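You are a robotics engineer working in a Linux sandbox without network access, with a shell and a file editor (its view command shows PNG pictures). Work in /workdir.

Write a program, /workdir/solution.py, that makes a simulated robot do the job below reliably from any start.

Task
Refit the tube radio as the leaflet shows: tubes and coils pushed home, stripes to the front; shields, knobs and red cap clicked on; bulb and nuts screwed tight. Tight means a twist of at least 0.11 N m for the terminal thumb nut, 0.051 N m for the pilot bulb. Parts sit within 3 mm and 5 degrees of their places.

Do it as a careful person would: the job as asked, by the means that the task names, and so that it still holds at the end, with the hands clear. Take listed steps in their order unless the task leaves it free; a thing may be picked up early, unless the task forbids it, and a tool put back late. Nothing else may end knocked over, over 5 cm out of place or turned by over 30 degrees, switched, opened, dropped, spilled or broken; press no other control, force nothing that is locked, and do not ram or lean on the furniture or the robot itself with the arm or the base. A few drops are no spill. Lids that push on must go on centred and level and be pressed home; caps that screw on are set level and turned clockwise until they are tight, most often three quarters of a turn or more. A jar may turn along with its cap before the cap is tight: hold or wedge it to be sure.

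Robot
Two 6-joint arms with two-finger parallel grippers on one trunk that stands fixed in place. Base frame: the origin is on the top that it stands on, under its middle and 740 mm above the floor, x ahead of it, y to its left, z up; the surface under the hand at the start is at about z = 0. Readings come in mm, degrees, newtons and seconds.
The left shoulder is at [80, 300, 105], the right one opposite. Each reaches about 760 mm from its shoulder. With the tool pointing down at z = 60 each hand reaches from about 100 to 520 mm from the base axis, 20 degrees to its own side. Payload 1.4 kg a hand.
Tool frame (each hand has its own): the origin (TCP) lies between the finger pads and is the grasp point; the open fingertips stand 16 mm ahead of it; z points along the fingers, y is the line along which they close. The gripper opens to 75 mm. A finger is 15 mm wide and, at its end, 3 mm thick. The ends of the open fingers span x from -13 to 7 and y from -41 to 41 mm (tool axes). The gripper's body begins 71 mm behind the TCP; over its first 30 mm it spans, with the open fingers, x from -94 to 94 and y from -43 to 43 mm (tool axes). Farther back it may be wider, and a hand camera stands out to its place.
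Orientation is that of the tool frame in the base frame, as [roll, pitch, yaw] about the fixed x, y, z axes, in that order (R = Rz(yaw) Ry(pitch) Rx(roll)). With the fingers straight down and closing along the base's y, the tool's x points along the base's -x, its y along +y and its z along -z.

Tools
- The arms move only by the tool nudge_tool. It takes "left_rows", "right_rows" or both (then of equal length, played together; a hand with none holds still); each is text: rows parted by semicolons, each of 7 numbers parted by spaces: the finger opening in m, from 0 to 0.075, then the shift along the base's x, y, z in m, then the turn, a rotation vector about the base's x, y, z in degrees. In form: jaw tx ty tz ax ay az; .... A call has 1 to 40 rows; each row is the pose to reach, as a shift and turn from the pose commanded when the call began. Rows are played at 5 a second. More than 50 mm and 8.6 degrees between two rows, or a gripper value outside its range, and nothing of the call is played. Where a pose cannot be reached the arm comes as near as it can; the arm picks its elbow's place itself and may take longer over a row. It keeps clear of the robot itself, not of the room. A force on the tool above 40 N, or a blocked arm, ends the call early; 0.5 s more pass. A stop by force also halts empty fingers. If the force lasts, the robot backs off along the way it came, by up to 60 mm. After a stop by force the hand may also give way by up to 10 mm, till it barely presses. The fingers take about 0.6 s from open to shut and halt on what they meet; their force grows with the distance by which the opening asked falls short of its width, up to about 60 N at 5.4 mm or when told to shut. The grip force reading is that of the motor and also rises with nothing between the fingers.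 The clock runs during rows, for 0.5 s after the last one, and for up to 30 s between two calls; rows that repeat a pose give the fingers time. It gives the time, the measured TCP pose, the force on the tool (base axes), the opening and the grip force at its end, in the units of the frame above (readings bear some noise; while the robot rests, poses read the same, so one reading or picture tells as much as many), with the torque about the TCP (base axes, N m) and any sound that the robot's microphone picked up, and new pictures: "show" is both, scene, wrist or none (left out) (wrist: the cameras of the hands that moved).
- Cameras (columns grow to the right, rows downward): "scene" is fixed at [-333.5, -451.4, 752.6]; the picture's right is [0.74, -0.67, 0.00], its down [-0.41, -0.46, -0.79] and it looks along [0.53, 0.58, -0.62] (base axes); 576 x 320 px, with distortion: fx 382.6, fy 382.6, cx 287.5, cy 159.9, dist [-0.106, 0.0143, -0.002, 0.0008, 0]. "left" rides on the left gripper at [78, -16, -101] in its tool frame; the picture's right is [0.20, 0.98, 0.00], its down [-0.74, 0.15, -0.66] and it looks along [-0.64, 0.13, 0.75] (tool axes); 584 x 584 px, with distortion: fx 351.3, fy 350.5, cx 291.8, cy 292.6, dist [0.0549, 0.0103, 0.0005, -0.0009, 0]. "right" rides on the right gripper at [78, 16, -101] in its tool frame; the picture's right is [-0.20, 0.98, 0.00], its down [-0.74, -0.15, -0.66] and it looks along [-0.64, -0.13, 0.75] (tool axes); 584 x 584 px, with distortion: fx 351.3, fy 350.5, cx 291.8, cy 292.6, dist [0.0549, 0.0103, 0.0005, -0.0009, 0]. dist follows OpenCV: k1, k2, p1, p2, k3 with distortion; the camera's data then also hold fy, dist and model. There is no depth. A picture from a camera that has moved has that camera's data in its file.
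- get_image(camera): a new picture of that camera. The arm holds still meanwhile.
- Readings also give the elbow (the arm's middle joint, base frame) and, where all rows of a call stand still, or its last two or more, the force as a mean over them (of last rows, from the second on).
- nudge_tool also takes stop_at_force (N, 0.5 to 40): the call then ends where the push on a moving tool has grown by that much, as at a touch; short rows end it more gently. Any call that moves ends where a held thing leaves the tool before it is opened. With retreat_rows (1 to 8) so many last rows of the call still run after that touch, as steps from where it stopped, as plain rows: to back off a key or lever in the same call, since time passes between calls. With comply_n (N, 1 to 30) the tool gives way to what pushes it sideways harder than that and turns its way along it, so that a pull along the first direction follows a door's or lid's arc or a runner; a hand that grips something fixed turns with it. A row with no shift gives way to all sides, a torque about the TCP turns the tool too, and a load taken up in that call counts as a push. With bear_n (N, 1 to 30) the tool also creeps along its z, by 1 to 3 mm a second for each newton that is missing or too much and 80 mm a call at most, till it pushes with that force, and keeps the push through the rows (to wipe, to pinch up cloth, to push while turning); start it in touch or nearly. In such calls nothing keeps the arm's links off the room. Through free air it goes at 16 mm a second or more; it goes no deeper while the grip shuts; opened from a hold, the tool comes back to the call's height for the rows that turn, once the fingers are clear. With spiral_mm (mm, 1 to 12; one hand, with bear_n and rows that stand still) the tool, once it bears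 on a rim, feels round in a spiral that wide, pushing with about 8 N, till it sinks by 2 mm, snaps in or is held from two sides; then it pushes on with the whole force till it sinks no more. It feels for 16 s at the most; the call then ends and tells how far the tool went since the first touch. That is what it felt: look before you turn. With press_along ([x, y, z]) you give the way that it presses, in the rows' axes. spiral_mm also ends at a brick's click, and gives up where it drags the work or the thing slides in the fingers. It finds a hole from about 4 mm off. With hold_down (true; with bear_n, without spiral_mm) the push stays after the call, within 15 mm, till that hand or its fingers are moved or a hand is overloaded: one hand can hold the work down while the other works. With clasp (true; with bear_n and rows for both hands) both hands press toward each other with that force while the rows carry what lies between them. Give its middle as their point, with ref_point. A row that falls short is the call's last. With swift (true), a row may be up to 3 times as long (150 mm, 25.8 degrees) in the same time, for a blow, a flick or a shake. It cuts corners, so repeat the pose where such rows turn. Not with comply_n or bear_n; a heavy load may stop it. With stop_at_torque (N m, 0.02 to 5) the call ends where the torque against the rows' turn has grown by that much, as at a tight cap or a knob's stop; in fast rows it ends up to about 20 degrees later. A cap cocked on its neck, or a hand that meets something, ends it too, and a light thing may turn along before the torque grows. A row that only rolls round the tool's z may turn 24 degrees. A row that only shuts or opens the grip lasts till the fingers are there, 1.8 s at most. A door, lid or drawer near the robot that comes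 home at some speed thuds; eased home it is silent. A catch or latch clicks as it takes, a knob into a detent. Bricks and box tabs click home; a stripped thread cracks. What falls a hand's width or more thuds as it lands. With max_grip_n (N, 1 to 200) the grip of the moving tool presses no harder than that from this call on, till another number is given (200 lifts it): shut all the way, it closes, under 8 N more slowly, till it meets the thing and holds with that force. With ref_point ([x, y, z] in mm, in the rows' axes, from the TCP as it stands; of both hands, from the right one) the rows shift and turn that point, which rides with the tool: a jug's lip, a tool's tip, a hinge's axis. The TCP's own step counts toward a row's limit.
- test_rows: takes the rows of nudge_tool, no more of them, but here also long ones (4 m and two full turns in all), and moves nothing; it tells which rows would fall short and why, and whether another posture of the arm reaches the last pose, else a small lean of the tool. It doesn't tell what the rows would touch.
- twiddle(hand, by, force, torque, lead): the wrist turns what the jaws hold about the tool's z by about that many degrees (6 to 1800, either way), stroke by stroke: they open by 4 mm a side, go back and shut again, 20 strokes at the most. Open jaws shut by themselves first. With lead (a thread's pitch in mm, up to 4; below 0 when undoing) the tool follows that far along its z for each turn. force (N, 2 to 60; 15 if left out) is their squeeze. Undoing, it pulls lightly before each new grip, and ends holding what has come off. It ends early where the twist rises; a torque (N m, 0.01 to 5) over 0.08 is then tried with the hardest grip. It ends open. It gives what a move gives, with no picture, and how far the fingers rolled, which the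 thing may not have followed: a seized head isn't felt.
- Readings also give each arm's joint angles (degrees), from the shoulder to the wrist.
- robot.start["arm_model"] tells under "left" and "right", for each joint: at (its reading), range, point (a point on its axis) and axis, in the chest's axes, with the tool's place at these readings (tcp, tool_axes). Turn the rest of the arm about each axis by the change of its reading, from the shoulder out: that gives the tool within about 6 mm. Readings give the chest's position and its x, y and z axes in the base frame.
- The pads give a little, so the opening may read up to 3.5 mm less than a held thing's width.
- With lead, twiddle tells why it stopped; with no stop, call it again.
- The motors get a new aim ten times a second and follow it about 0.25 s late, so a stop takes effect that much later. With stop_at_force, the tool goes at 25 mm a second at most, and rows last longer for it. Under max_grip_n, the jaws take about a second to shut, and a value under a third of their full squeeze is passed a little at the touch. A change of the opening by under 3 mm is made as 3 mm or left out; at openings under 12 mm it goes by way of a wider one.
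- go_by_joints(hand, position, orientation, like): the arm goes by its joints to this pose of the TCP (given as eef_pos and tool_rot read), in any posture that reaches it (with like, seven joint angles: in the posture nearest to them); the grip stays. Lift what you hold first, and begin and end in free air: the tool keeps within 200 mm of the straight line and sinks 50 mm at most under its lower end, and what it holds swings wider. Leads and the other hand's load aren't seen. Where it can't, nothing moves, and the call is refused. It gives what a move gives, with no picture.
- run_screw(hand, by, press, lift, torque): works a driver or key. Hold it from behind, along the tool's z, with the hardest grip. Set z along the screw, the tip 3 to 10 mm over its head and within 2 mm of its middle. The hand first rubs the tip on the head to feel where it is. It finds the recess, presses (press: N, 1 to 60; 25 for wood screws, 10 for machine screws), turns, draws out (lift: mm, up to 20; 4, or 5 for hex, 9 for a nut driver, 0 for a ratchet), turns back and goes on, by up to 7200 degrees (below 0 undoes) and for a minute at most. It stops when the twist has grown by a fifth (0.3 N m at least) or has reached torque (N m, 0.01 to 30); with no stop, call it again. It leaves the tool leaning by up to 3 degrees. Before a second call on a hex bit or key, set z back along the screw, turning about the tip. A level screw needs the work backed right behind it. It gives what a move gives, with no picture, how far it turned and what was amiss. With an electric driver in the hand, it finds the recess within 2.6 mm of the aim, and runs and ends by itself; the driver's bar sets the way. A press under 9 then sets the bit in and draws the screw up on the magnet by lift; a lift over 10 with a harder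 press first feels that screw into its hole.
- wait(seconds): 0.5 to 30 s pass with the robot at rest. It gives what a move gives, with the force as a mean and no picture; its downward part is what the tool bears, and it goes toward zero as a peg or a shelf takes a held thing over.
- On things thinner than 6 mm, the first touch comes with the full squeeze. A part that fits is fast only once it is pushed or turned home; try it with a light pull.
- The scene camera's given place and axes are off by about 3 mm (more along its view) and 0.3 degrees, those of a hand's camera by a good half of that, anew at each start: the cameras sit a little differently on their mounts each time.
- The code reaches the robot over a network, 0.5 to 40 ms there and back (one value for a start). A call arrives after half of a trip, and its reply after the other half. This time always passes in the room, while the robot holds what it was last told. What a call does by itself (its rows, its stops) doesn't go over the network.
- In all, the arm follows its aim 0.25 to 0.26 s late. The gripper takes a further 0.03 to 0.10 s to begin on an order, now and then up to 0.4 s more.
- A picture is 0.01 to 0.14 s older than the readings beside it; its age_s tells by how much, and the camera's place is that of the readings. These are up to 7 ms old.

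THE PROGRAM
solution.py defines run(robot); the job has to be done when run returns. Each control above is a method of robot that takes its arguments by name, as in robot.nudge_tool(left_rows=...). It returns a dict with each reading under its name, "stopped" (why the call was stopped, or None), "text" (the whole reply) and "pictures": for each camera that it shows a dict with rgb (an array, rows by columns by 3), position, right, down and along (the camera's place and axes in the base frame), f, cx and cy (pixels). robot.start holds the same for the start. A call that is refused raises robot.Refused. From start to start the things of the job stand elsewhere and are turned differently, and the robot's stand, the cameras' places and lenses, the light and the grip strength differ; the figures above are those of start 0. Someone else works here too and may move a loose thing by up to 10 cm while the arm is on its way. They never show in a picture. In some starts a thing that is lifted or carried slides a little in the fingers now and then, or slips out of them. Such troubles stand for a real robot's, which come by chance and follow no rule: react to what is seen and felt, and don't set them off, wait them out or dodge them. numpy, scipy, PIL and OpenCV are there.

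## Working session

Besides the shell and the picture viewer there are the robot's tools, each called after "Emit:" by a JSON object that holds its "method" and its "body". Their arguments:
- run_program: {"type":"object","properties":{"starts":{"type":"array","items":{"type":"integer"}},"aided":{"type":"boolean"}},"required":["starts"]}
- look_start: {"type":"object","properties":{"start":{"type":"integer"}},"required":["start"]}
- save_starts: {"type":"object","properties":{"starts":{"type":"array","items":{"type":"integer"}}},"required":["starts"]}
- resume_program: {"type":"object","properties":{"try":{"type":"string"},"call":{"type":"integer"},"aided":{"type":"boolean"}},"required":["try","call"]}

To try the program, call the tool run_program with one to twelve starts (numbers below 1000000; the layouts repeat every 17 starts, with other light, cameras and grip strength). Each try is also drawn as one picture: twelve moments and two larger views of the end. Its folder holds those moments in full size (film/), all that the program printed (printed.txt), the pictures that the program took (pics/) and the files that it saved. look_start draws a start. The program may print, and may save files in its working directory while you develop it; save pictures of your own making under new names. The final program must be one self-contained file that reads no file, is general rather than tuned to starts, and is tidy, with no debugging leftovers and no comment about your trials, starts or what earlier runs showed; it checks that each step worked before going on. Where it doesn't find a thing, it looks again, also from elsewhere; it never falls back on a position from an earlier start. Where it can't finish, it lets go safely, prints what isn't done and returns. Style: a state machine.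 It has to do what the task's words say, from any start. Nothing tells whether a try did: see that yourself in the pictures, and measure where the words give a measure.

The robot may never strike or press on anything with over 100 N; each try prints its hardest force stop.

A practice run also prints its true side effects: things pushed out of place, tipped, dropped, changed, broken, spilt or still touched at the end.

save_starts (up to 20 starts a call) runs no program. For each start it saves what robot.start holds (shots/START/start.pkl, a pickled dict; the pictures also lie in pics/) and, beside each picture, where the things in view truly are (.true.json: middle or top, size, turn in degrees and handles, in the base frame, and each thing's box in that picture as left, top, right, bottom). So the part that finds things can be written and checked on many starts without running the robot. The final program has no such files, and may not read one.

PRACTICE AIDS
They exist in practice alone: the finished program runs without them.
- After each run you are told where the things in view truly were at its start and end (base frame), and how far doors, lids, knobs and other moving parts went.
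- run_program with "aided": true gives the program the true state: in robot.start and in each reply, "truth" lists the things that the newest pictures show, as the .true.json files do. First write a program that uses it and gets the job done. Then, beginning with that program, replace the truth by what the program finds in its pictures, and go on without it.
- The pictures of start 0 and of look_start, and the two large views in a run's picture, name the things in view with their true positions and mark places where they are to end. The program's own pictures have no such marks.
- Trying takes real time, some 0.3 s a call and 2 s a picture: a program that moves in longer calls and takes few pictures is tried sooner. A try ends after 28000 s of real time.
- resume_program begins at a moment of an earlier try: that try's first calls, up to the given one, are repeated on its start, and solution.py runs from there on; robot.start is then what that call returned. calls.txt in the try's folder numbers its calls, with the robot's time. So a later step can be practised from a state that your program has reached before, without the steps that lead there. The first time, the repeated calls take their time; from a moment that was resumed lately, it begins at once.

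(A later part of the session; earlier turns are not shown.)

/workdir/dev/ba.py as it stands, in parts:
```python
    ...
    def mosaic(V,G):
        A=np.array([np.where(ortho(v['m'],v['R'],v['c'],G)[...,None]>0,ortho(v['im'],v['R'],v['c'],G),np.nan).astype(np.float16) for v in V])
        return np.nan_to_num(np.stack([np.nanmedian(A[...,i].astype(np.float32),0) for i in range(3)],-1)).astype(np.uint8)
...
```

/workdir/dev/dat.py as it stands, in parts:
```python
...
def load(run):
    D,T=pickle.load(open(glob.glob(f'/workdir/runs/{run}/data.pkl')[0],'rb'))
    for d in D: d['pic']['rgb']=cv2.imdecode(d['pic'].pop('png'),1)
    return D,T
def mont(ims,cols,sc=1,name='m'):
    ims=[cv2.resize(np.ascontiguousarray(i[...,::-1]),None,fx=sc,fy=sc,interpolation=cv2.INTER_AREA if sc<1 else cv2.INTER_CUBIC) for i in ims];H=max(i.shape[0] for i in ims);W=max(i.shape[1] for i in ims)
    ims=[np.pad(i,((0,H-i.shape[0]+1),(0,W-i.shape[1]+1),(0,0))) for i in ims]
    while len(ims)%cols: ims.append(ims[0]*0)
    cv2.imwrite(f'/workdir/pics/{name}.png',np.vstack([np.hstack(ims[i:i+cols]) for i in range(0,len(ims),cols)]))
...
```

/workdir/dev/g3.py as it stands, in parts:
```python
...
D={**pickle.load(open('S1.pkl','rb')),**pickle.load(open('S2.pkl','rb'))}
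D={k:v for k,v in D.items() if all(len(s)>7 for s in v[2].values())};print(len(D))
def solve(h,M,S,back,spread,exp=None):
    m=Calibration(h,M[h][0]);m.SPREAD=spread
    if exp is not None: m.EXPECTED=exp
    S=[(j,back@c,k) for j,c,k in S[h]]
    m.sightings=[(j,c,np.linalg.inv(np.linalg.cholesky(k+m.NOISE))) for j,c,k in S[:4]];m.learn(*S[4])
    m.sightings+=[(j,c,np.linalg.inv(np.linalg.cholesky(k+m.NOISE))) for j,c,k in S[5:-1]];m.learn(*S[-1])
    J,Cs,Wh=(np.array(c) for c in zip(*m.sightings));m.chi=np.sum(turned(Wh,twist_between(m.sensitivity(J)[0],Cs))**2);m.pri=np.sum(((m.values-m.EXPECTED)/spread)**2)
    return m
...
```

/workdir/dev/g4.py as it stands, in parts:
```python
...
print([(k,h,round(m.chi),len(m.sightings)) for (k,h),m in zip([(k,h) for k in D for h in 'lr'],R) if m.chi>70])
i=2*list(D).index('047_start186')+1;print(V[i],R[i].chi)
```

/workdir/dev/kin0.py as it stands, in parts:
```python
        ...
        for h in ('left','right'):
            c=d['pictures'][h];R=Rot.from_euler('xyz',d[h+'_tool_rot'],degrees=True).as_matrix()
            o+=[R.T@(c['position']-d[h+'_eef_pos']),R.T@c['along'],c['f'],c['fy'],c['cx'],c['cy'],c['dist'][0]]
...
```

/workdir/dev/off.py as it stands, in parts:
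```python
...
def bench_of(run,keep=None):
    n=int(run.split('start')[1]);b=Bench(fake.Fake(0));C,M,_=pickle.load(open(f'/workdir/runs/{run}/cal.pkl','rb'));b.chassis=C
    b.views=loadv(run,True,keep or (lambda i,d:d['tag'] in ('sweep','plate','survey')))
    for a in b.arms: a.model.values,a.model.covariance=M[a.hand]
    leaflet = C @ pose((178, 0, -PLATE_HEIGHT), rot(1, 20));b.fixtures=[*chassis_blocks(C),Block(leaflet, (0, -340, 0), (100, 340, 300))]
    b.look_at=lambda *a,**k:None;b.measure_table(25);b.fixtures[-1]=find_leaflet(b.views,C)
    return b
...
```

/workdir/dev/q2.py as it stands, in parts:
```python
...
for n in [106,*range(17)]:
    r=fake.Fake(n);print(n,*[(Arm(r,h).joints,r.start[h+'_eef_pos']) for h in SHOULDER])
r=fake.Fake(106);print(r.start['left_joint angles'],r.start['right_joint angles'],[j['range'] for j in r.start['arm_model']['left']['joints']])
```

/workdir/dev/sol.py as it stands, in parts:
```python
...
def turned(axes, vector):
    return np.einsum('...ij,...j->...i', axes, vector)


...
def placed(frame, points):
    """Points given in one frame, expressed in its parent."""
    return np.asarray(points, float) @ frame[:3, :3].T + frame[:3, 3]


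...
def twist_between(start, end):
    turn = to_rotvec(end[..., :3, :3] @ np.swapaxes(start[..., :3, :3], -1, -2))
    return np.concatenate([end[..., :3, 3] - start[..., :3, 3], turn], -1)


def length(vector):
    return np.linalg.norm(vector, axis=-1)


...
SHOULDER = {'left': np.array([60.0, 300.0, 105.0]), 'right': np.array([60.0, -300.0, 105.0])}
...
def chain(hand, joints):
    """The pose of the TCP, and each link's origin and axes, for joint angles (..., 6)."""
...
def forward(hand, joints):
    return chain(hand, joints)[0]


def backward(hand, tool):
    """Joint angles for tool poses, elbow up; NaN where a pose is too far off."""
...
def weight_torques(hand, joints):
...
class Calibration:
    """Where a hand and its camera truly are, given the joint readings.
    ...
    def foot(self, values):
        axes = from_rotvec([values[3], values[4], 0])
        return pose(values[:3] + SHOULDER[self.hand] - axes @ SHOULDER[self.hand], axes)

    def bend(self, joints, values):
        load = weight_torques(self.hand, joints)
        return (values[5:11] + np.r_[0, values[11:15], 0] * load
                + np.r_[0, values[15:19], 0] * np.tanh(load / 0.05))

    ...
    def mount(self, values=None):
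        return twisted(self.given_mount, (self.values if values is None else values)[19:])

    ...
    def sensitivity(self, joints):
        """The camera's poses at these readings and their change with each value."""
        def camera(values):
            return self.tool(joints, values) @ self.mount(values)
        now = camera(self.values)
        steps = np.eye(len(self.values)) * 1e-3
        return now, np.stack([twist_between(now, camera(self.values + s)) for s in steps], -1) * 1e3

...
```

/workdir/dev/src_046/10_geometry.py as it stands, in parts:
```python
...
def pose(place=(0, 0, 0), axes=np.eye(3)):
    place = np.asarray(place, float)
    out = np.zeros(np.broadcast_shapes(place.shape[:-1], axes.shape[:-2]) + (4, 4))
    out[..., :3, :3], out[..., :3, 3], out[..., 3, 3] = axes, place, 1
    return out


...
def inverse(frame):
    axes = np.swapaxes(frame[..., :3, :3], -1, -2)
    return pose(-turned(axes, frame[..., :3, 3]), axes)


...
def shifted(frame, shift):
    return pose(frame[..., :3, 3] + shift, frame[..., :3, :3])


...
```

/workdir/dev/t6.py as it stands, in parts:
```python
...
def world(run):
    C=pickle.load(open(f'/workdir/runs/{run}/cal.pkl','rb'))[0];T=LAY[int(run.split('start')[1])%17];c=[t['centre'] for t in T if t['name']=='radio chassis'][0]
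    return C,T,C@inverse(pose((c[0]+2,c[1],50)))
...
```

```bash
cd /workdir/dev; export OMP_NUM_THREADS=1 OPENBLAS_NUM_THREADS=1; cat > g5.py <<'E'
import g3
from g3 import *
import glob
for f in sorted(glob.glob('/workdir/shots/*/start.pkl'))[:4]:
    s=pickle.load(open(f,'rb'))
    for h in SHOULDER:
        P=pose(s[h+'_eef_pos'],Rotation.from_euler('xyz',s[h+'_tool_rot'],degrees=True).as_matrix());print(backward(h,P),s[h+'_joint angles'],s[h+'_elbow'],chain(h,backward(h,P))[1][2])
class C2(Calibration):
    def tool(s,joints,values=None):
        v=s.values if values is None else values
        q=backward(s.hand,shifted(forward(s.hand,joints),v[:3]))
        return s.foot(np.r_[0,0,0,v[3:]])@forward(s.hand,q+s.bend(q,v))
for cls in (Calibration,C2):
    g3.Calibration=cls
    R=[solve(h,M,S,inverse(W),cls.SPREAD) for C,W,S,M in D.values() for h in SHOULDER]
    print('chi',np.percentile([m.chi for m in R],[10,50,90,100]),'prior',np.percentile([m.pri for m in R],[10,50,90,100]))
    V=np.array([m.values for m in R]);np.set_printoptions(precision=2);print(V.mean(0),'\n',V.std(0))
    i=2*list(D).index('047_start186')+1;print(V[i],R[i].chi)
E
python g5.py; sed -n 1,87p ../src/10_geometry.py
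```

```text
52
[ -0.4  25.8 -14.4  -9.8  -0.2   0.4] [0.4, 25.8, 0.0, 75.6, 80.2, 89.8, 0.4] [194.9, 299.1, 343.0] [194.8 299.1 342.7]
[  0.4  26.4 -16.9  -7.6   0.1  -0.5] [0.4, 26.4, 0.0, 73.1, 82.4, 89.8, 0.4] [197.1, -299.1, 340.8] [ 197.4 -299.1  341.5]
[ 38.7   6.1  13.1 -18.5   0.1 -38.9] [-38.7, 6.0, 0.0, 103.2, 71.4, 90.1, -39.0] [97.0, 329.8, 368.0] [ 97.4 330.  367.5]
[  0.3  26.4 -16.4  -8.1   0.2  -0.4] [0.4, 26.4, 0.0, 73.6, 81.9, 89.8, 0.5] [196.9, -299.2, 342.0] [ 197.4 -299.2  341.4]
[ -0.4  25.8 -14.5 -10.1  -0.2   0.4] [0.4, 25.8, 0.0, 75.5, 79.9, 89.8, 0.3] [194.8, 298.8, 343.1] [194.9 299.2 342.7]
[  0.4  26.2 -16.4  -8.3   0.1  -0.4] [0.3, 26.2, 0.0, 73.5, 81.7, 89.8, 0.4] [197.0, -298.9, 342.0] [ 196.4 -299.1  341.9]
[ -0.4  26.5 -21.3  -3.5  -0.1   0.4] [0.4, 26.4, 0.0, 68.8, 86.5, 89.8, 0.4] [197.8, 299.2, 341.1] [197.6 299.  341.4]
[-62.3  21.3  -9.5 -12.3  -0.6  62.1] [-62.3, 21.3, 0.0, 80.4, 77.7, 90.7, -62.0] [114.0, -402.9, 351.1] [ 113.8 -402.4  351. ]
chi [ 18.   30.9  66.3 337. ] prior [ 5.6  9.2 19.2 32.8]
[ 1.7  -0.63 -2.3  -0.04 -0.95 -0.02  0.26 -0.22  0.28  0.12 -0.31  0.04  0.04  0.35  0.67  0.06  0.06  0.09  0.07 -0.68 -0.05 -0.21 -0.02 -0.    0.  ] 
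 [11.27  2.72  2.39  0.18  0.31  0.39  0.31  0.31  2.63  1.46  2.04  0.01  0.01  0.06  0.09  0.    0.    0.03  0.04  1.69  1.16  1.5   0.1   0.11  0.02]
[-23.06  -3.23   2.2    0.43  -0.25   0.07  -0.01   0.14  -5.42  -0.07  -2.25   0.07   0.03   0.27   0.94   0.06   0.06   0.06   0.08   1.46   1.53  -2.93  -0.08   0.03  -0.02] 336.95807684025976
chi [ 17.4   31.13  60.7  348.54] prior [ 5.56  9.27 17.71 32.85]
[ 1.82 -0.64 -2.21 -0.03 -1.   -0.01  0.29 -0.24  0.29  0.11 -0.31  0.04  0.04  0.38  0.66  0.06  0.06  0.09  0.06 -0.68 -0.05 -0.01 -0.02 -0.    0.  ] 
 [11.08  2.71  2.4   0.19  0.32  0.4   0.31  0.3   2.6   1.47  2.04  0.01  0.01  0.06  0.09  0.01  0.    0.03  0.04  1.69  1.18  1.48  0.1   0.11  0.02]
[-22.66  -3.92   2.19   0.54  -0.21   0.15   0.2   -0.09  -5.31  -0.34  -2.2    0.06   0.03   0.3    0.91   0.06   0.06   0.06   0.07   1.45   1.43  -2.49  -0.08   0.03  -0.02] 348.54239324469347
# ---------------------------------------------------------------------------------- geometry

UP = np.array([0.0, 0.0, 1.0])


def rot(axis, angle):
    """Turns about the coordinate axis 0, 1 or 2; angle may be an array."""
    angle = np.radians(angle)
    i, j = (axis + 1) % 3, (axis + 2) % 3
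    out = np.zeros(np.shape(angle) + (3, 3))
    out[..., axis, axis] = 1
    out[..., i, i] = out[..., j, j] = np.cos(angle)
    out[..., j, i] = np.sin(angle)
    out[..., i, j] = -out[..., j, i]
    return out


def from_rotvec(vector):
    return Rotation.from_rotvec(np.array(vector, float), degrees=True).as_matrix()


def to_rotvec(matrix):
    return Rotation.from_matrix(matrix).as_rotvec(degrees=True)


def pose(place=(0, 0, 0), axes=np.eye(3)):
    place = np.asarray(place, float)
    out = np.zeros(np.broadcast_shapes(place.shape[:-1], axes.shape[:-2]) + (4, 4))
    out[..., :3, :3], out[..., :3, 3], out[..., 3, 3] = axes, place, 1
    return out


def turned(axes, vector):
    return np.einsum('...ij,...j->...i', axes, vector)


def inverse(frame):
    axes = np.swapaxes(frame[..., :3, :3], -1, -2)
    return pose(-turned(axes, frame[..., :3, 3]), axes)


def placed(frame, points):
    """Points given in one frame, expressed in its parent."""
    return np.asarray(points, float) @ frame[:3, :3].T + frame[:3, 3]


def shifted(frame, shift):
    return pose(frame[..., :3, 3] + shift, frame[..., :3, :3])


def twisted(frame, twist):
    """The frame shifted by twist[:3] and turned on the spot by twist[3:]."""
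    return pose(frame[:3, 3] + twist[:3], from_rotvec(twist[3:]) @ frame[:3, :3])


def twist_between(start, end):
    turn = to_rotvec(end[..., :3, :3] @ np.swapaxes(start[..., :3, :3], -1, -2))
    return np.concatenate([end[..., :3, 3] - start[..., :3, 3], turn], -1)


def length(vector):
    return np.linalg.norm(vector, axis=-1)


def unit(vector):
    return vector / np.maximum(length(vector), 1e-9)[..., None]


def heading(vector):
    return np.degrees(np.arctan2(vector[..., 1], vector[..., 0]))


def wrapped(angle):
    return (angle + 180) % 360 - 180


def angle_between(a, b):
    return np.degrees(np.arccos(np.clip(np.sum(a * b, -1), -1, 1)))


def ring(radius, height, angles):
    angles = np.radians(angles)
    return np.stack(np.broadcast_arrays(radius * np.cos(angles), radius * np.sin(angles),
                                        height), -1).astype(float)


SPINS = pose(axes=rot(2, np.arange(0, 360, 10)))
```

```bash
cd /workdir/dev; export OMP_NUM_THREADS=1 OPENBLAS_NUM_THREADS=1; cat > g6.py <<'E'
from g3 import *
from off import *
for run,h in (('028_start84','right'),('033_start101','right'),('047_start186','right'),('026_start67','right'),('026_start60','left'),('036_start128','left'),('047_start189','right')):
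    C,W,S,M=D[run];m=solve(h,M,S,inverse(W),Calibration.SPREAD)
    J,Cs,Wh=(np.array(c) for c in zip(*m.sightings));tw=twist_between(m.sensitivity(J)[0],Cs);chi=np.sum(turned(Wh,tw)**2,1)
    print(run,h,m.values[:11],chi.round())
    for i in np.argsort(-chi)[:2]: print('    ',i,J[i],tw[i],Cs[i][:3,3])
run='047_start186';C,T,W=world(run);b=bench_of(run,lambda i,d:i<55)
ims=[]
for a in b.arms:
    y=SHOULDER[a.hand][1]+W[1,3];x0=60+W[0,3];m=mosaic(b.views,.6,(x0-100,x0+130),(y-150,y+150),3)
    for p,col in ((placed(W,SHOULDER[a.hand]),(255,255,0)),(SHOULDER[a.hand]+a.model.values[:3],(255,0,255))):
        c=np.array([(y+150-p[1])/.6,(x0+130-p[0])/.6]);cv2.rectangle(m,np.int32(c-(100/.6,36/.6)).tolist(),np.int32(c+(100/.6,36/.6)).tolist(),col)
    ims.append(m)
mont(ims,2,name='m')
E
python g6.py
```

```text
52
028_start84 right [-20.3  -3.8  -0.2   0.2  -0.5   0.3  -0.2  -0.2  -4.8   0.   -2.9] [  3.   4.   2.   1.   2.   5.   0.   1.   2.   5.   2. 242.]
     11 [ 49.7  46.3 -49.5 -24.   31.9 -38.7] [ 5.1  1.4 -0.9 -0.2 -0.1 -0.3] [232.   98.1 248.7]
     5 [ 52.4  45.8 -39.  -45.6  33.8 -77.1] [ 0.5  0.7  0.3 -0.2 -0.  -0. ] [231.4 177.3 271.6]
033_start101 right [-21.4  -4.6   1.6   0.1  -0.4   0.3  -0.1  -0.2  -5.   -0.   -2.6] [  1.   2.  26.   0.   2. 199.   2.   1.   1.   3.   3.   3.]
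     5 [ 52.9  49.3 -45.4 -43.2  33.9 -77.3] [ 4.8  1.2 -0.8 -0.2 -0.2 -0.2] [236.5 185.1 270.5]
     2 [ 55.7  39.7 -49.1 -12.3  14.2  60.4] [ 1.5  0.  -0.8 -0.  -0.  -0.1] [339.1   4.1 229.5]
047_start186 right [-23.1  -3.2   2.2   0.4  -0.2   0.1  -0.    0.1  -5.4  -0.1  -2.3] [  4.   4.   3.   1.   4. 201.   9.  59.  10.  31.   4.   7.]
     5 [ 50.3  47.  -50.1 -23.8  31.9 -92.4] [ 4.5  1.3 -0.9 -0.2 -0.2 -0.4] [264.  180.7 316.7]
     7 [ 53.8  49.1 -45.6 -42.3  33.8 -77. ] [ 2.8  1.3 -0.4 -0.1 -0.  -0.1] [225.7 187.6 275.5]
026_start67 right [-21.   -3.6   0.5   0.2  -0.5   0.3  -0.2  -0.1  -4.9   0.1  -2.7] [  2.   4.   1.   1.   2.   0.   2.   2.   4.   5.   3. 290.]
     11 [ 49.9  47.3 -52.5 -21.8  31.7 -21.1] [ 5.4  1.3 -0.8 -0.3 -0.1 -0.5] [243.   71.9 226.9]
     9 [ 54.5  34.1 -38.3 -16.7  14.6  96.9] [-0.6  0.5 -0.2 -0.1 -0.1 -0.1] [394.5  27.7 248.2]
026_start60 left [-22.    0.8   0.    0.2  -0.7   0.4  -0.   -0.5  -5.3  -1.1   0.4] [ 13.  17.   5.   8. 189.   3.  24.   8.  13.   1.   6.  14.]
     4 [ 75.7 -25.2  42.4  -9.7 -48.5  30.4] [ 6.1 -0.1 -1.3 -0.1  0.  -0.1] [155.2 335.8 272.4]
     6 [ 40.9 -25.7  42.3 -13.9 -48.8  36.1] [ 1.6  0.4 -0.5  0.  -0.  -0.1] [162.7 268.  274.8]
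036_start128 left [-24.    1.8  -0.5   0.3  -0.7   0.2   0.   -0.8  -5.3  -1.1   0.9] [ 4.  8.  6.  3. 54.  1.  2.  3.  1.  1.  6.  7.]
     4 [ 60.2 -22.4  40.8 -30.6 -48.6  56.3] [ 2.6  0.  -0.6 -0.1 -0.1  0.1] [206.7 353.7 284.6]
     1 [-52.7   6.3  11.1  -6.7  40.3 -55.7] [-0.7 -0.7  0.3  0.1 -0.   0.2] [251.8 199.6 293.9]
047_start189 right [-1.8  1.8 -0.8  0.3 -1.3  0.2  0.4  0.3 -1.3 -0.9  0.8] [ 3.  2. 16.  4.  1. 12.  3. 23.  3. 10.  8.  5.]
     7 [ 29.1  11.4   3.  -37.4  34.3 -67.4] [ 0.9 -0.8 -0.2 -0.  -0.  -0.2] [267.5 -25.5 289. ]
     2 [ 41.5  35.  -37.7 -13.   28.9  52.2] [ 0.7 -0.8 -0.1  0.1  0.1 -0.2] [372.1 -84.4 202.5]
```

View /workdir/pics/m.png

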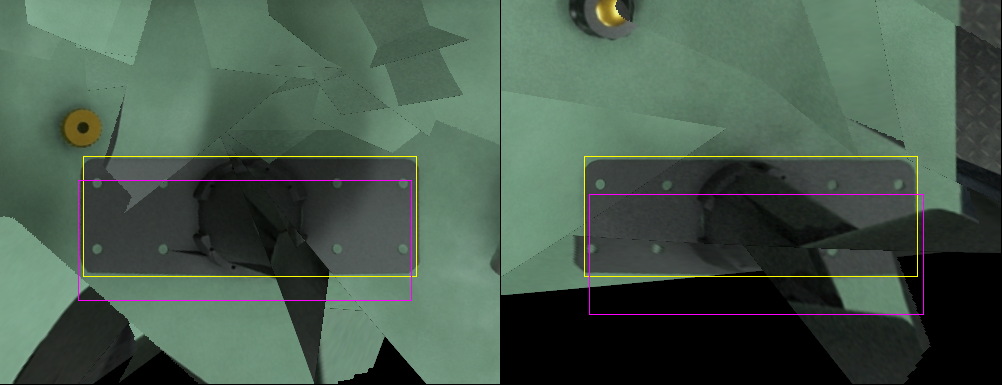

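```bash
cd /workdir/dev; export OMP_NUM_THREADS=1 OPENBLAS_NUM_THREADS=1; cat > g7.py <<'E'
from g3 import *
for run,h in (('028_start84','right'),('033_start101','right'),('026_start60','left')):
    C,W,S,M=D[run];m=solve(h,M,S,inverse(W),Calibration.SPREAD)
    J,Cs,Wh=(np.array(c) for c in zip(*m.sightings));tw=twist_between(m.sensitivity(J)[0],Cs);chi=np.sum(turned(Wh,tw)**2,1)
    print(run)
    for j,c,x in zip(J,Cs,chi):
        e=twist_between(forward(h,j),c@inverse(m.mount()));f=twist_between(forward(h,j),m.tool(j))
        print(f'{x:4.0f}',j.round(),'meas',e,f'{length(e[:3]):.1f} {length(e[3:]):.1f}','model',f[:3],f'{length(f[:3]):.1f} {length(f[3:]):.1f}',weight_torques(h,j)[3:5])
E
python g7.py
```

```text
52
028_start84
   3 [ 43.  27. -18. -35.  33. -89.] meas [-11.7   7.7   8.1   2.6  -1.7  -1.9] 16.2 3.7 model [-11.6   7.9   7.8] 16.0 3.6 [ 0.8 -0.3]
   4 [ 80.  26. -15. -36. -33.  53.] meas [-23.2  11.1   3.5   6.1  -0.   -1.4] 26.0 6.3 model [-23.1  11.3   3.2] 25.9 6.2 [0.8 0.3]
   2 [ 55.  36. -43. -15.  14.  60.] meas [-14.7  12.    5.3   3.6  -1.5  -2.2] 19.7 4.5 model [-14.6  12.1   5.9] 19.8 4.5 [ 0.8 -0. ]
   1 [ 69.  41. -52. -11. -15. -79.] meas [-17.7  16.6   7.2   5.   -1.1  -2.1] 25.3 5.6 model [-17.2  16.5   7.2] 24.9 5.6 [0.8 0. ]
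   2 [  64.   18.    2.  -65.    1. -107.] meas [-17.8   9.   15.9   4.6  -0.4  -1.7] 25.5 4.9 model [-17.3   8.8  15.6] 24.9 4.9 [ 1.3 -0.1]
   5 [ 52.  46. -39. -46.  34. -77.] meas [-15.1   8.7   9.    2.7  -0.9  -1.7] 19.6 3.3 model [-15.7   8.4   8.9] 19.9 3.4 [ 1.1 -0.3]
   0 [ 75.  19.   2. -65. -19. 100.] meas [-21.2   7.4  10.7   5.5   0.3  -1.4] 24.9 5.7 model [-21.4   7.6  10.6] 25.1 5.7 [1.2 0.2]
   1 [ 78.  43. -48. -10. -29.  91.] meas [-21.7  10.8   2.7   5.8  -0.6  -1.9] 24.4 6.2 model [-22.   10.9   2.8] 24.7 6.1 [0.6 0.3]
   2 [ 55.  35. -39. -17.  15.  97.] meas [-14.5  11.    7.    3.5  -1.6  -2.2] 19.6 4.5 model [-14.   10.8   7.3] 19.1 4.5 [ 0.8 -0. ]
   5 [ 76.  33. -18. -59. -18. 101.] meas [-22.3   8.   10.    5.4   0.4  -1.5] 25.7 5.6 model [-22.    7.6   9.8] 25.2 5.5 [1.3 0.2]
   2 [ 80.  25. -12. -38. -33.  89.] meas [-22.2   9.1   4.7   6.   -0.   -1.6] 24.4 6.2 model [-22.5   9.3   5.1] 24.9 6.2 [0.8 0.3]
 242 [ 50.  46. -49. -24.  32. -39.] meas [-8.1 11.5  4.6  2.5 -1.4 -2.2] 14.8 3.6 model [-13.7  10.7   5.7] 18.3 3.6 [ 0.8 -0.3]
033_start101
   1 [ 44.  29. -21. -34.  33. -90.] meas [-12.1   7.6   8.3   2.6  -1.9  -1.8] 16.5 3.6 model [-12.    7.5   7.9] 16.2 3.7 [ 0.8 -0.3]
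   2 [ 80.  29. -19. -35. -33.  53.] meas [-23.2  10.7   4.    5.9  -0.   -1.5] 25.9 6.1 model [-23.4  11.2   3.8] 26.2 6.0 [0.8 0.3]
  26 [ 56.  40. -49. -12.  14.  60.] meas [-12.9  12.    5.4   3.6  -1.7  -2.1] 18.4 4.5 model [-14.6  12.    6.2] 19.9 4.4 [ 0.8 -0. ]
   0 [ 72.  38. -38. -32. -16. -96.] meas [-19.2  13.7  11.9   5.1  -0.4  -1.7] 26.4 5.4 model [-19.2  13.3  11.9] 26.2 5.4 [1.1 0. ]
   2 [  64.   20.   -1.  -64.    1. -107.] meas [-18.    8.6  16.1   4.5  -0.6  -1.5] 25.6 4.8 model [-17.7   8.3  15.7] 25.1 4.8 [ 1.3 -0.1]
 199 [ 53.  49. -45. -43.  34. -77.] meas [-10.8   8.3   8.4   2.7  -1.2  -1.7] 16.0 3.4 model [-16.1   7.7   9.3] 20.1 3.4 [ 1.1 -0.3]
   2 [  61.   40.  -50.  -13.    1. -107.] meas [-14.4  12.9   9.6   4.2  -1.5  -2. ] 21.6 4.9 model [-14.2  13.1   9.7] 21.6 4.9 [ 0.9 -0.1]
   1 [ 81.  44. -44. -27. -32.  92.] meas [-23.4   9.3   5.6   5.7   0.1  -1.4] 25.8 5.9 model [-23.2   9.2   5.3] 25.5 5.9 [0.9 0.3]
   1 [ 75.  21.  -0. -64. -19. 101.] meas [-22.3   7.   11.2   5.3   0.2  -1.2] 25.9 5.5 model [-21.9   7.1  11.2] 25.6 5.5 [1.2 0.2]
   3 [ 55.  38. -45. -14.  14.  97.] meas [-15.   10.7   7.6   3.6  -1.7  -2. ] 20.0 4.4 model [-14.3  10.7   7.9] 19.5 4.4 [ 0.8 -0. ]
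   3 [ 58.  35. -32. -35.  16.  96.] meas [-16.6   9.3  10.3   3.7  -1.   -1.8] 21.6 4.2 model [-16.2   9.3  10.1] 21.2 4.2 [ 1.1 -0. ]
   3 [ 80.  27. -16. -37. -32.  90.] meas [-22.4   9.3   5.4   5.9  -0.1  -1.5] 24.9 6.1 model [-22.8   9.2   5.9] 25.3 6.0 [0.9 0.3]
026_start60
  13 [ 37. -15.  23.  -8. -32.  61.] meas [-8.7 13.   4.2  2.5 -5.2  0.7] 16.2 5.8 model [-7.5 12.2  3.9] 14.8 5.9 [0.2 0.4]
  17 [-71. -23.  35. -13.  40. -31.] meas [-17.5 -16.8  -4.4  -5.4  -1.1   0.7] 24.6 5.6 model [-19.2 -16.1  -3.7] 25.4 5.7 [ 0.2 -0.4]
   5 [ 49. -18.  24.  -8. -32. -95.] meas [-8.2 17.1  6.1  3.3 -4.6  0.7] 19.9 5.7 model [-7.6 16.8  6.2] 19.5 5.8 [0.3 0.2]
   8 [-48. -40.  37. -22.  26.  98.] meas [-12.4 -15.7  12.5  -4.9  -3.2   0.1] 23.6 5.8 model [-11.5 -15.5  12.7] 23.1 5.8 [ 0.9 -0.1]
 189 [ 76. -25.  42. -10. -48.  30.] meas [-12.   16.8  -1.6   4.9  -2.5   0.7] 20.8 5.6 model [-18.1  17.2  -0.2] 25.0 5.7 [-0.   0.4]
   3 [ -4. -14.  13.  -7.  15. 105.] meas [-0.9 -3.   8.9 -1.4 -5.8  0.7] 9.4 6.0 model [-0.7 -2.6  8.8] 9.2 6.1 [ 0.5 -0. ]
  24 [ 41. -26.  42. -14. -49.  36.] meas [-8.2 11.7  1.   3.  -5.   0.6] 14.4 5.8 model [-10.   11.5   1.5] 15.3 5.8 [0.1 0.4]
   8 [-56. -40.  39. -20.  29. -55.] meas [-13.9 -16.6   5.   -5.2  -2.4   0.1] 22.2 5.7 model [-14.7 -15.7   5.2] 22.1 5.7 [ 0.7 -0.3]
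  13 [-43. -24.  36. -10.  40. -46.] meas [-13.6 -11.7  -2.7  -4.8  -3.8   0.7] 18.1 6.2 model [-12.4 -11.8  -3.2] 17.4 6.1 [ 0.1 -0.4]
   1 [  7. -35.  30. -17.   2. -86.] meas [-3.5  0.7 11.3 -0.5 -6.1  0.3] 11.9 6.1 model [-3.2  0.7 11.3] 11.7 6.1 [ 0.8 -0.1]
   6 [  -4.  -15.   14.   -8.  -14. -105.] meas [-2.  -1.5  8.9 -1.4 -5.7  0.6] 9.3 5.9 model [-1.2 -2.   8.7] 9.0 5.9 [0.5 0. ]
  14 [ 44. -40.  37. -19. -27.   5.] meas [-6.5 14.3  9.2  3.2 -5.1  0.3] 18.2 6.0 model [-7.6 13.5  9.1] 18.0 5.9 [0.7 0.2]
```

```bash
cd /workdir; ls; wc -l src/*; ls dev | head -100; cat dev/build.py
```

```text
dev
pics
runs
shots
solution.py
src
start0
    19 src/00_head.py
    87 src/10_geometry.py
   152 src/20_kinematics.py
    43 src/25_contours.py
   203 src/30_things.py
   107 src/35_room.py
   158 src/40_vision.py
    77 src/42_plate.py
   264 src/44_finding.py
   257 src/60_arm.py
   242 src/65_bench.py
   276 src/70_planning.py
   318 src/80_handling.py
   236 src/90_job.py
  2439 total
CAL.pkl
LAY.pkl
O.pkl
R.pkl
S1.pkl
S2.pkl
aid.py
an1.py
an2.py
ba.py
ba2.py
build.py
c1.py
c2.py
c3.py
c4.py
cal.py
cal2.py
cap1.py
dat.py
dbg.py
e1.py
ed.py
ei.py
ex1.py
ex10.py
ex11.py
ex12.py
ex13.py
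ex14.py
ex15.py
ex16.py
ex2.py
ex3.py
ex4.py
ex5.py
ex6.py
ex7.py
ex8.py
ex9.py
exlib.py
f165.py
fake.py
final_037.py
final_041.py
final_043.py
final_046.py
final_pre026.py
fl.py
fl2.py
fv.py
g1.py
g2.py
g3.py
g4.py
g5.py
g6.py
g7.py
h1.py
hook.py
hook2.py
hook3.py
hv.py
ins.py
ins2.py
insp
kin.py
kin0.py
kk.py
lay.py
lim.py
lim7.py
ly.py
ly2.py
m1.py
m2.py
m3.py
m4.py
m5.py
m6.py
m7.py
mech.py
mk_held.py
mk_insp.py
ml.py
mont.py
mv.py
off.py
off1.py
p1.py
p2.py
p3.py
pm.py
pn.py
q.py
q1.py
q2.py
q3.py
q4.py
q5.py
import glob,sys
src='\n\n'.join(open(f).read() for f in sorted(glob.glob('/workdir/src/*.py')))
open('/workdir/dev/sol.py','w').write(src)
if len(sys.argv)>1:
    extra=[] if sys.argv[1]=='final' else sys.argv[1:]
    open('/workdir/solution.py','w').write(src+''.join('\n\n'+open('/workdir/dev/'+e+'.py').read() for e in extra))
```

```bash
cd /workdir; cat src/00_head* src/10_geometry* src/20_kinematics*
```

```text
"""Refit the tube radio in the order of its leaflet.

Lengths are in mm, angles in degrees, forces in N; a pose is a 4 x 4 matrix. Each arm is first
calibrated on the print of the chassis. A state machine (class Job) then takes the parts one by
one: find, plan, pick, carry, fit and check, setting a part down for a new grip where needed.
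"""
import itertools
import re
from collections import Counter
from contextlib import suppress
from dataclasses import dataclass
from enum import Enum
from functools import lru_cache

import cv2
import numpy as np
from scipy import ndimage
from scipy.sparse.csgraph import dijkstra
from scipy.spatial.transform import Rotation
# ---------------------------------------------------------------------------------- geometry

UP = np.array([0.0, 0.0, 1.0])


def rot(axis, angle):
    """Turns about the coordinate axis 0, 1 or 2; angle may be an array."""
    angle = np.radians(angle)
    i, j = (axis + 1) % 3, (axis + 2) % 3
    out = np.zeros(np.shape(angle) + (3, 3))
    out[..., axis, axis] = 1
    out[..., i, i] = out[..., j, j] = np.cos(angle)
    out[..., j, i] = np.sin(angle)
    out[..., i, j] = -out[..., j, i]
    return out


def from_rotvec(vector):
    return Rotation.from_rotvec(np.array(vector, float), degrees=True).as_matrix()


def to_rotvec(matrix):
    return Rotation.from_matrix(matrix).as_rotvec(degrees=True)


def pose(place=(0, 0, 0), axes=np.eye(3)):
    place = np.asarray(place, float)
    out = np.zeros(np.broadcast_shapes(place.shape[:-1], axes.shape[:-2]) + (4, 4))
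    out[..., :3, :3], out[..., :3, 3], out[..., 3, 3] = axes, place, 1
    return out


def turned(axes, vector):
    return np.einsum('...ij,...j->...i', axes, vector)


def inverse(frame):
    axes = np.swapaxes(frame[..., :3, :3], -1, -2)
    return pose(-turned(axes, frame[..., :3, 3]), axes)


def placed(frame, points):
    """Points given in one frame, expressed in its parent."""
    return np.asarray(points, float) @ frame[:3, :3].T + frame[:3, 3]


def shifted(frame, shift):
    return pose(frame[..., :3, 3] + shift, frame[..., :3, :3])


def twisted(frame, twist):
    """The frame shifted by twist[:3] and turned on the spot by twist[3:]."""
    return pose(frame[:3, 3] + twist[:3], from_rotvec(twist[3:]) @ frame[:3, :3])


def twist_between(start, end):
    turn = to_rotvec(end[..., :3, :3] @ np.swapaxes(start[..., :3, :3], -1, -2))
    return np.concatenate([end[..., :3, 3] - start[..., :3, 3], turn], -1)


def length(vector):
    return np.linalg.norm(vector, axis=-1)


def unit(vector):
    return vector / np.maximum(length(vector), 1e-9)[..., None]


def heading(vector):
    return np.degrees(np.arctan2(vector[..., 1], vector[..., 0]))


def wrapped(angle):
    return (angle + 180) % 360 - 180


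def angle_between(a, b):
    return np.degrees(np.arccos(np.clip(np.sum(a * b, -1), -1, 1)))


def ring(radius, height, angles):
    angles = np.radians(angles)
    return np.stack(np.broadcast_arrays(radius * np.cos(angles), radius * np.sin(angles),
                                        height), -1).astype(float)


SPINS = pose(axes=rot(2, np.arange(0, 360, 10)))
# -------------------------------------------------------------------------------- kinematics

SHOULDER = {'left': np.array([60.0, 300.0, 105.0]), 'right': np.array([60.0, -300.0, 105.0])}
JOINT_AXES = (2, 1, 1, 1, 0, 2)
LINKS = np.array([[20, 0, 0], [0, 0, 264], [245, 0, 60], [0, 0, -74], [0, 0, 0],
                  [-44, 0, -166.3]])
LINK_MASSES = ((1, 1.47, (0, 0, 132)), (2, 0.98, (125, 0, 54)), (3, 0.47, (55, 0, -55)),
               (4, 0.4, (0, 0, -5)), (5, 0.7, (-15, 0, -75)))
JOINT_LOW = np.array([-145.0, -84, -53, -174, -84, -114])
JOINT_HIGH = np.array([145.0, 114, 81, -4.5, 84, 114])
STIFFNESS = np.radians([80.0, 80, 80, 10, 10, 10])  # N m per degree
SAG = (0.03, 0.05, 0.35, 0.7)  # degrees per N m that the middle joints' readings miss
FINGERS_DOWN = np.diag([-1.0, 1.0, -1.0])


def chain(hand, joints):
    """The pose of the TCP, and each link's origin and axes, for joint angles (..., 6)."""
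    axes, place, origins, frames = np.eye(3), SHOULDER[hand], [], []
    for i, axis in enumerate(JOINT_AXES):
        axes = axes @ rot(axis, joints[..., i])
        origins.append(np.broadcast_to(place, axes.shape[:-1]))
        frames.append(axes)
        place = place + axes @ LINKS[i]
    return pose(place, axes @ FINGERS_DOWN), origins, frames


def forward(hand, joints):
    return chain(hand, joints)[0]


def backward(hand, tool):
    """Joint angles for tool poses, elbow up; NaN where a pose is too far off."""
    axes = tool[..., :3, :3]
    wrist = tool[..., :3, 3] + axes @ LINKS[5] - SHOULDER[hand]
    swing = heading(wrist)
    rest = rot(2, -swing) @ axes @ FINGERS_DOWN
    lean = np.degrees(np.arcsin(np.clip(-rest[..., 1, 2], -1, 1)))
    pitch = np.arctan2(rest[..., 0, 2], rest[..., 2, 2])
    roll = np.degrees(np.arctan2(rest[..., 1, 0], rest[..., 1, 1]))
    out = length(wrist[..., :2]) + 74 * np.sin(pitch) - 20
    up = wrist[..., 2] + 74 * np.cos(pitch)
    upper, fore, span = LINKS[1, 2], length(LINKS[2]), np.hypot(out, up)
    span = np.where((span > 30) & (span < upper + fore - 0.5), span, np.nan)
    at_shoulder = np.arccos((upper ** 2 + span ** 2 - fore ** 2) / (2 * upper * span))
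    at_elbow = np.arccos((upper ** 2 + fore ** 2 - span ** 2) / (2 * upper * fore))
    shoulder = np.degrees(np.arctan2(out, up) - at_shoulder)
    elbow = 180 - np.degrees(at_elbow + np.arctan2(LINKS[2, 0], LINKS[2, 2]))
    return np.stack([swing, shoulder, elbow, np.degrees(pitch) - shoulder - elbow, lean, roll], -1)


def joint_room(joints):
    """Degrees left to the nearest joint limit; negative beyond one or out of reach."""
    return np.nan_to_num(np.minimum(joints - JOINT_LOW, JOINT_HIGH - joints).min(-1), nan=-99)


def joint_torques(hand, joints, force, point):
    """Torques (N m) about the joints from a force that acts at a point of the hand."""
    _, origins, frames = chain(hand, joints)
    return np.stack([np.sum(frames[i][..., axis] * np.cross(point - origins[i], force), -1) / 1000
                     for i, axis in enumerate(JOINT_AXES)], -1)


def flex(hand, tool, point):
    """How far, in mm per N, the readings overrun a point of the hand that pushes down."""
    levers = joint_torques(hand, backward(hand, tool), UP, point)
    return 1000 * levers[..., 1:5] ** 2 @ np.radians(SAG)


def weight_torques(hand, joints):
    _, origins, frames = chain(hand, joints)
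    out = np.zeros(np.shape(joints))
    for link, mass, centre in LINK_MASSES:
        at = origins[link] + frames[link] @ centre
        for i in range(1, link + 1):
            lever, axis = at - origins[i], frames[i][..., JOINT_AXES[i]]
            out[..., i] += 0.00981 * mass * (axis[..., 1] * lever[..., 0]
                                             - axis[..., 0] * lever[..., 1])
    return out


class Calibration:
    """Where a hand and its camera truly are, given the joint readings.

    The values are: shift (3) and tilt (2) of the arm's foot, joint offsets (6), sag per
    N m of weight (4) and play (4) of the middle joints, and the camera's twist on its mount (6).
    """
    EXPECTED = np.r_[np.zeros(11), SAG, np.full(4, 0.06), np.zeros(6)]
    SPREAD = np.r_[25, 25, 8, 0.6, 1.2, 3, 1, 1, 3, 3, 3, 0.02, 0.04, 0.15, 0.25,
                   np.full(4, 0.08), 1.2, 1.2, 1.2, 0.12, 0.12, 0.12]
    NOISE = np.diag([0.3, 0.3, 0.2, 0.07, 0.07, 0.07]) ** 2

    def __init__(self, hand, given_mount):
        self.hand, self.given_mount = hand, given_mount
        self.values = self.EXPECTED.copy()
        self.covariance = np.diag(self.SPREAD ** 2)
        self.sightings = []

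    def foot(self, values):
        axes = from_rotvec([values[3], values[4], 0])
        return pose(values[:3] + SHOULDER[self.hand] - axes @ SHOULDER[self.hand], axes)

    def bend(self, joints, values):
        load = weight_torques(self.hand, joints)
        return (values[5:11] + np.r_[0, values[11:15], 0] * load
                + np.r_[0, values[15:19], 0] * np.tanh(load / 0.05))

    def tool(self, joints, values=None):
        values = self.values if values is None else values
        return self.foot(values) @ forward(self.hand, joints + self.bend(joints, values))

    def links(self, joints):
        """The true poses of the tool and of each link."""
        tool, origins, frames = chain(self.hand, joints + self.bend(joints, self.values))
        foot = self.foot(self.values)
        return foot @ tool, [foot @ pose(*link) for link in zip(origins, frames)]

    def mount(self, values=None):
        return twisted(self.given_mount, (self.values if values is None else values)[19:])

    def joints(self, tool):
        """The readings at which the hand truly has these poses."""
        true = backward(self.hand, inverse(self.foot(self.values)) @ tool)
        return true - self.bend(true - self.values[5:11], self.values)

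    def sensitivity(self, joints):
        """The camera's poses at these readings and their change with each value."""
        def camera(values):
            return self.tool(joints, values) @ self.mount(values)
        now = camera(self.values)
        steps = np.eye(len(self.values)) * 1e-3
        return now, np.stack([twist_between(now, camera(self.values + s)) for s in steps], -1) * 1e3

    def doubt(self, joints):
        """Covariance of the camera's pose at these readings."""
        change = self.sensitivity(joints)[1]
        return change @ self.covariance @ np.swapaxes(change, -1, -2) + self.NOISE

    def learn(self, joints, camera, covariance):
        """Take in one more measured camera pose."""
        whiten = np.linalg.inv(np.linalg.cholesky(covariance + self.NOISE))
        self.sightings.append((joints, camera, whiten))
        joints, cameras, whiten = (np.array(column) for column in zip(*self.sightings))
        for step in range(3):
            now, change = self.sensitivity(joints)
            miss, change = turned(whiten, twist_between(now, cameras)), whiten @ change
            robust = step > 0 or len(joints) > 6
            weight = 1 / (1 + robust * np.sum(miss ** 2, -1) / 30)
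            normal = np.einsum('n,nij,nik->jk', weight, change, change) + np.diag(self.SPREAD ** -2)
            pull = (np.einsum('n,nij,ni->j', weight, change, miss)
                    + (self.EXPECTED - self.values) / self.SPREAD ** 2)
            self.covariance = np.linalg.inv(normal)
            self.values = self.values + self.covariance @ pull
```

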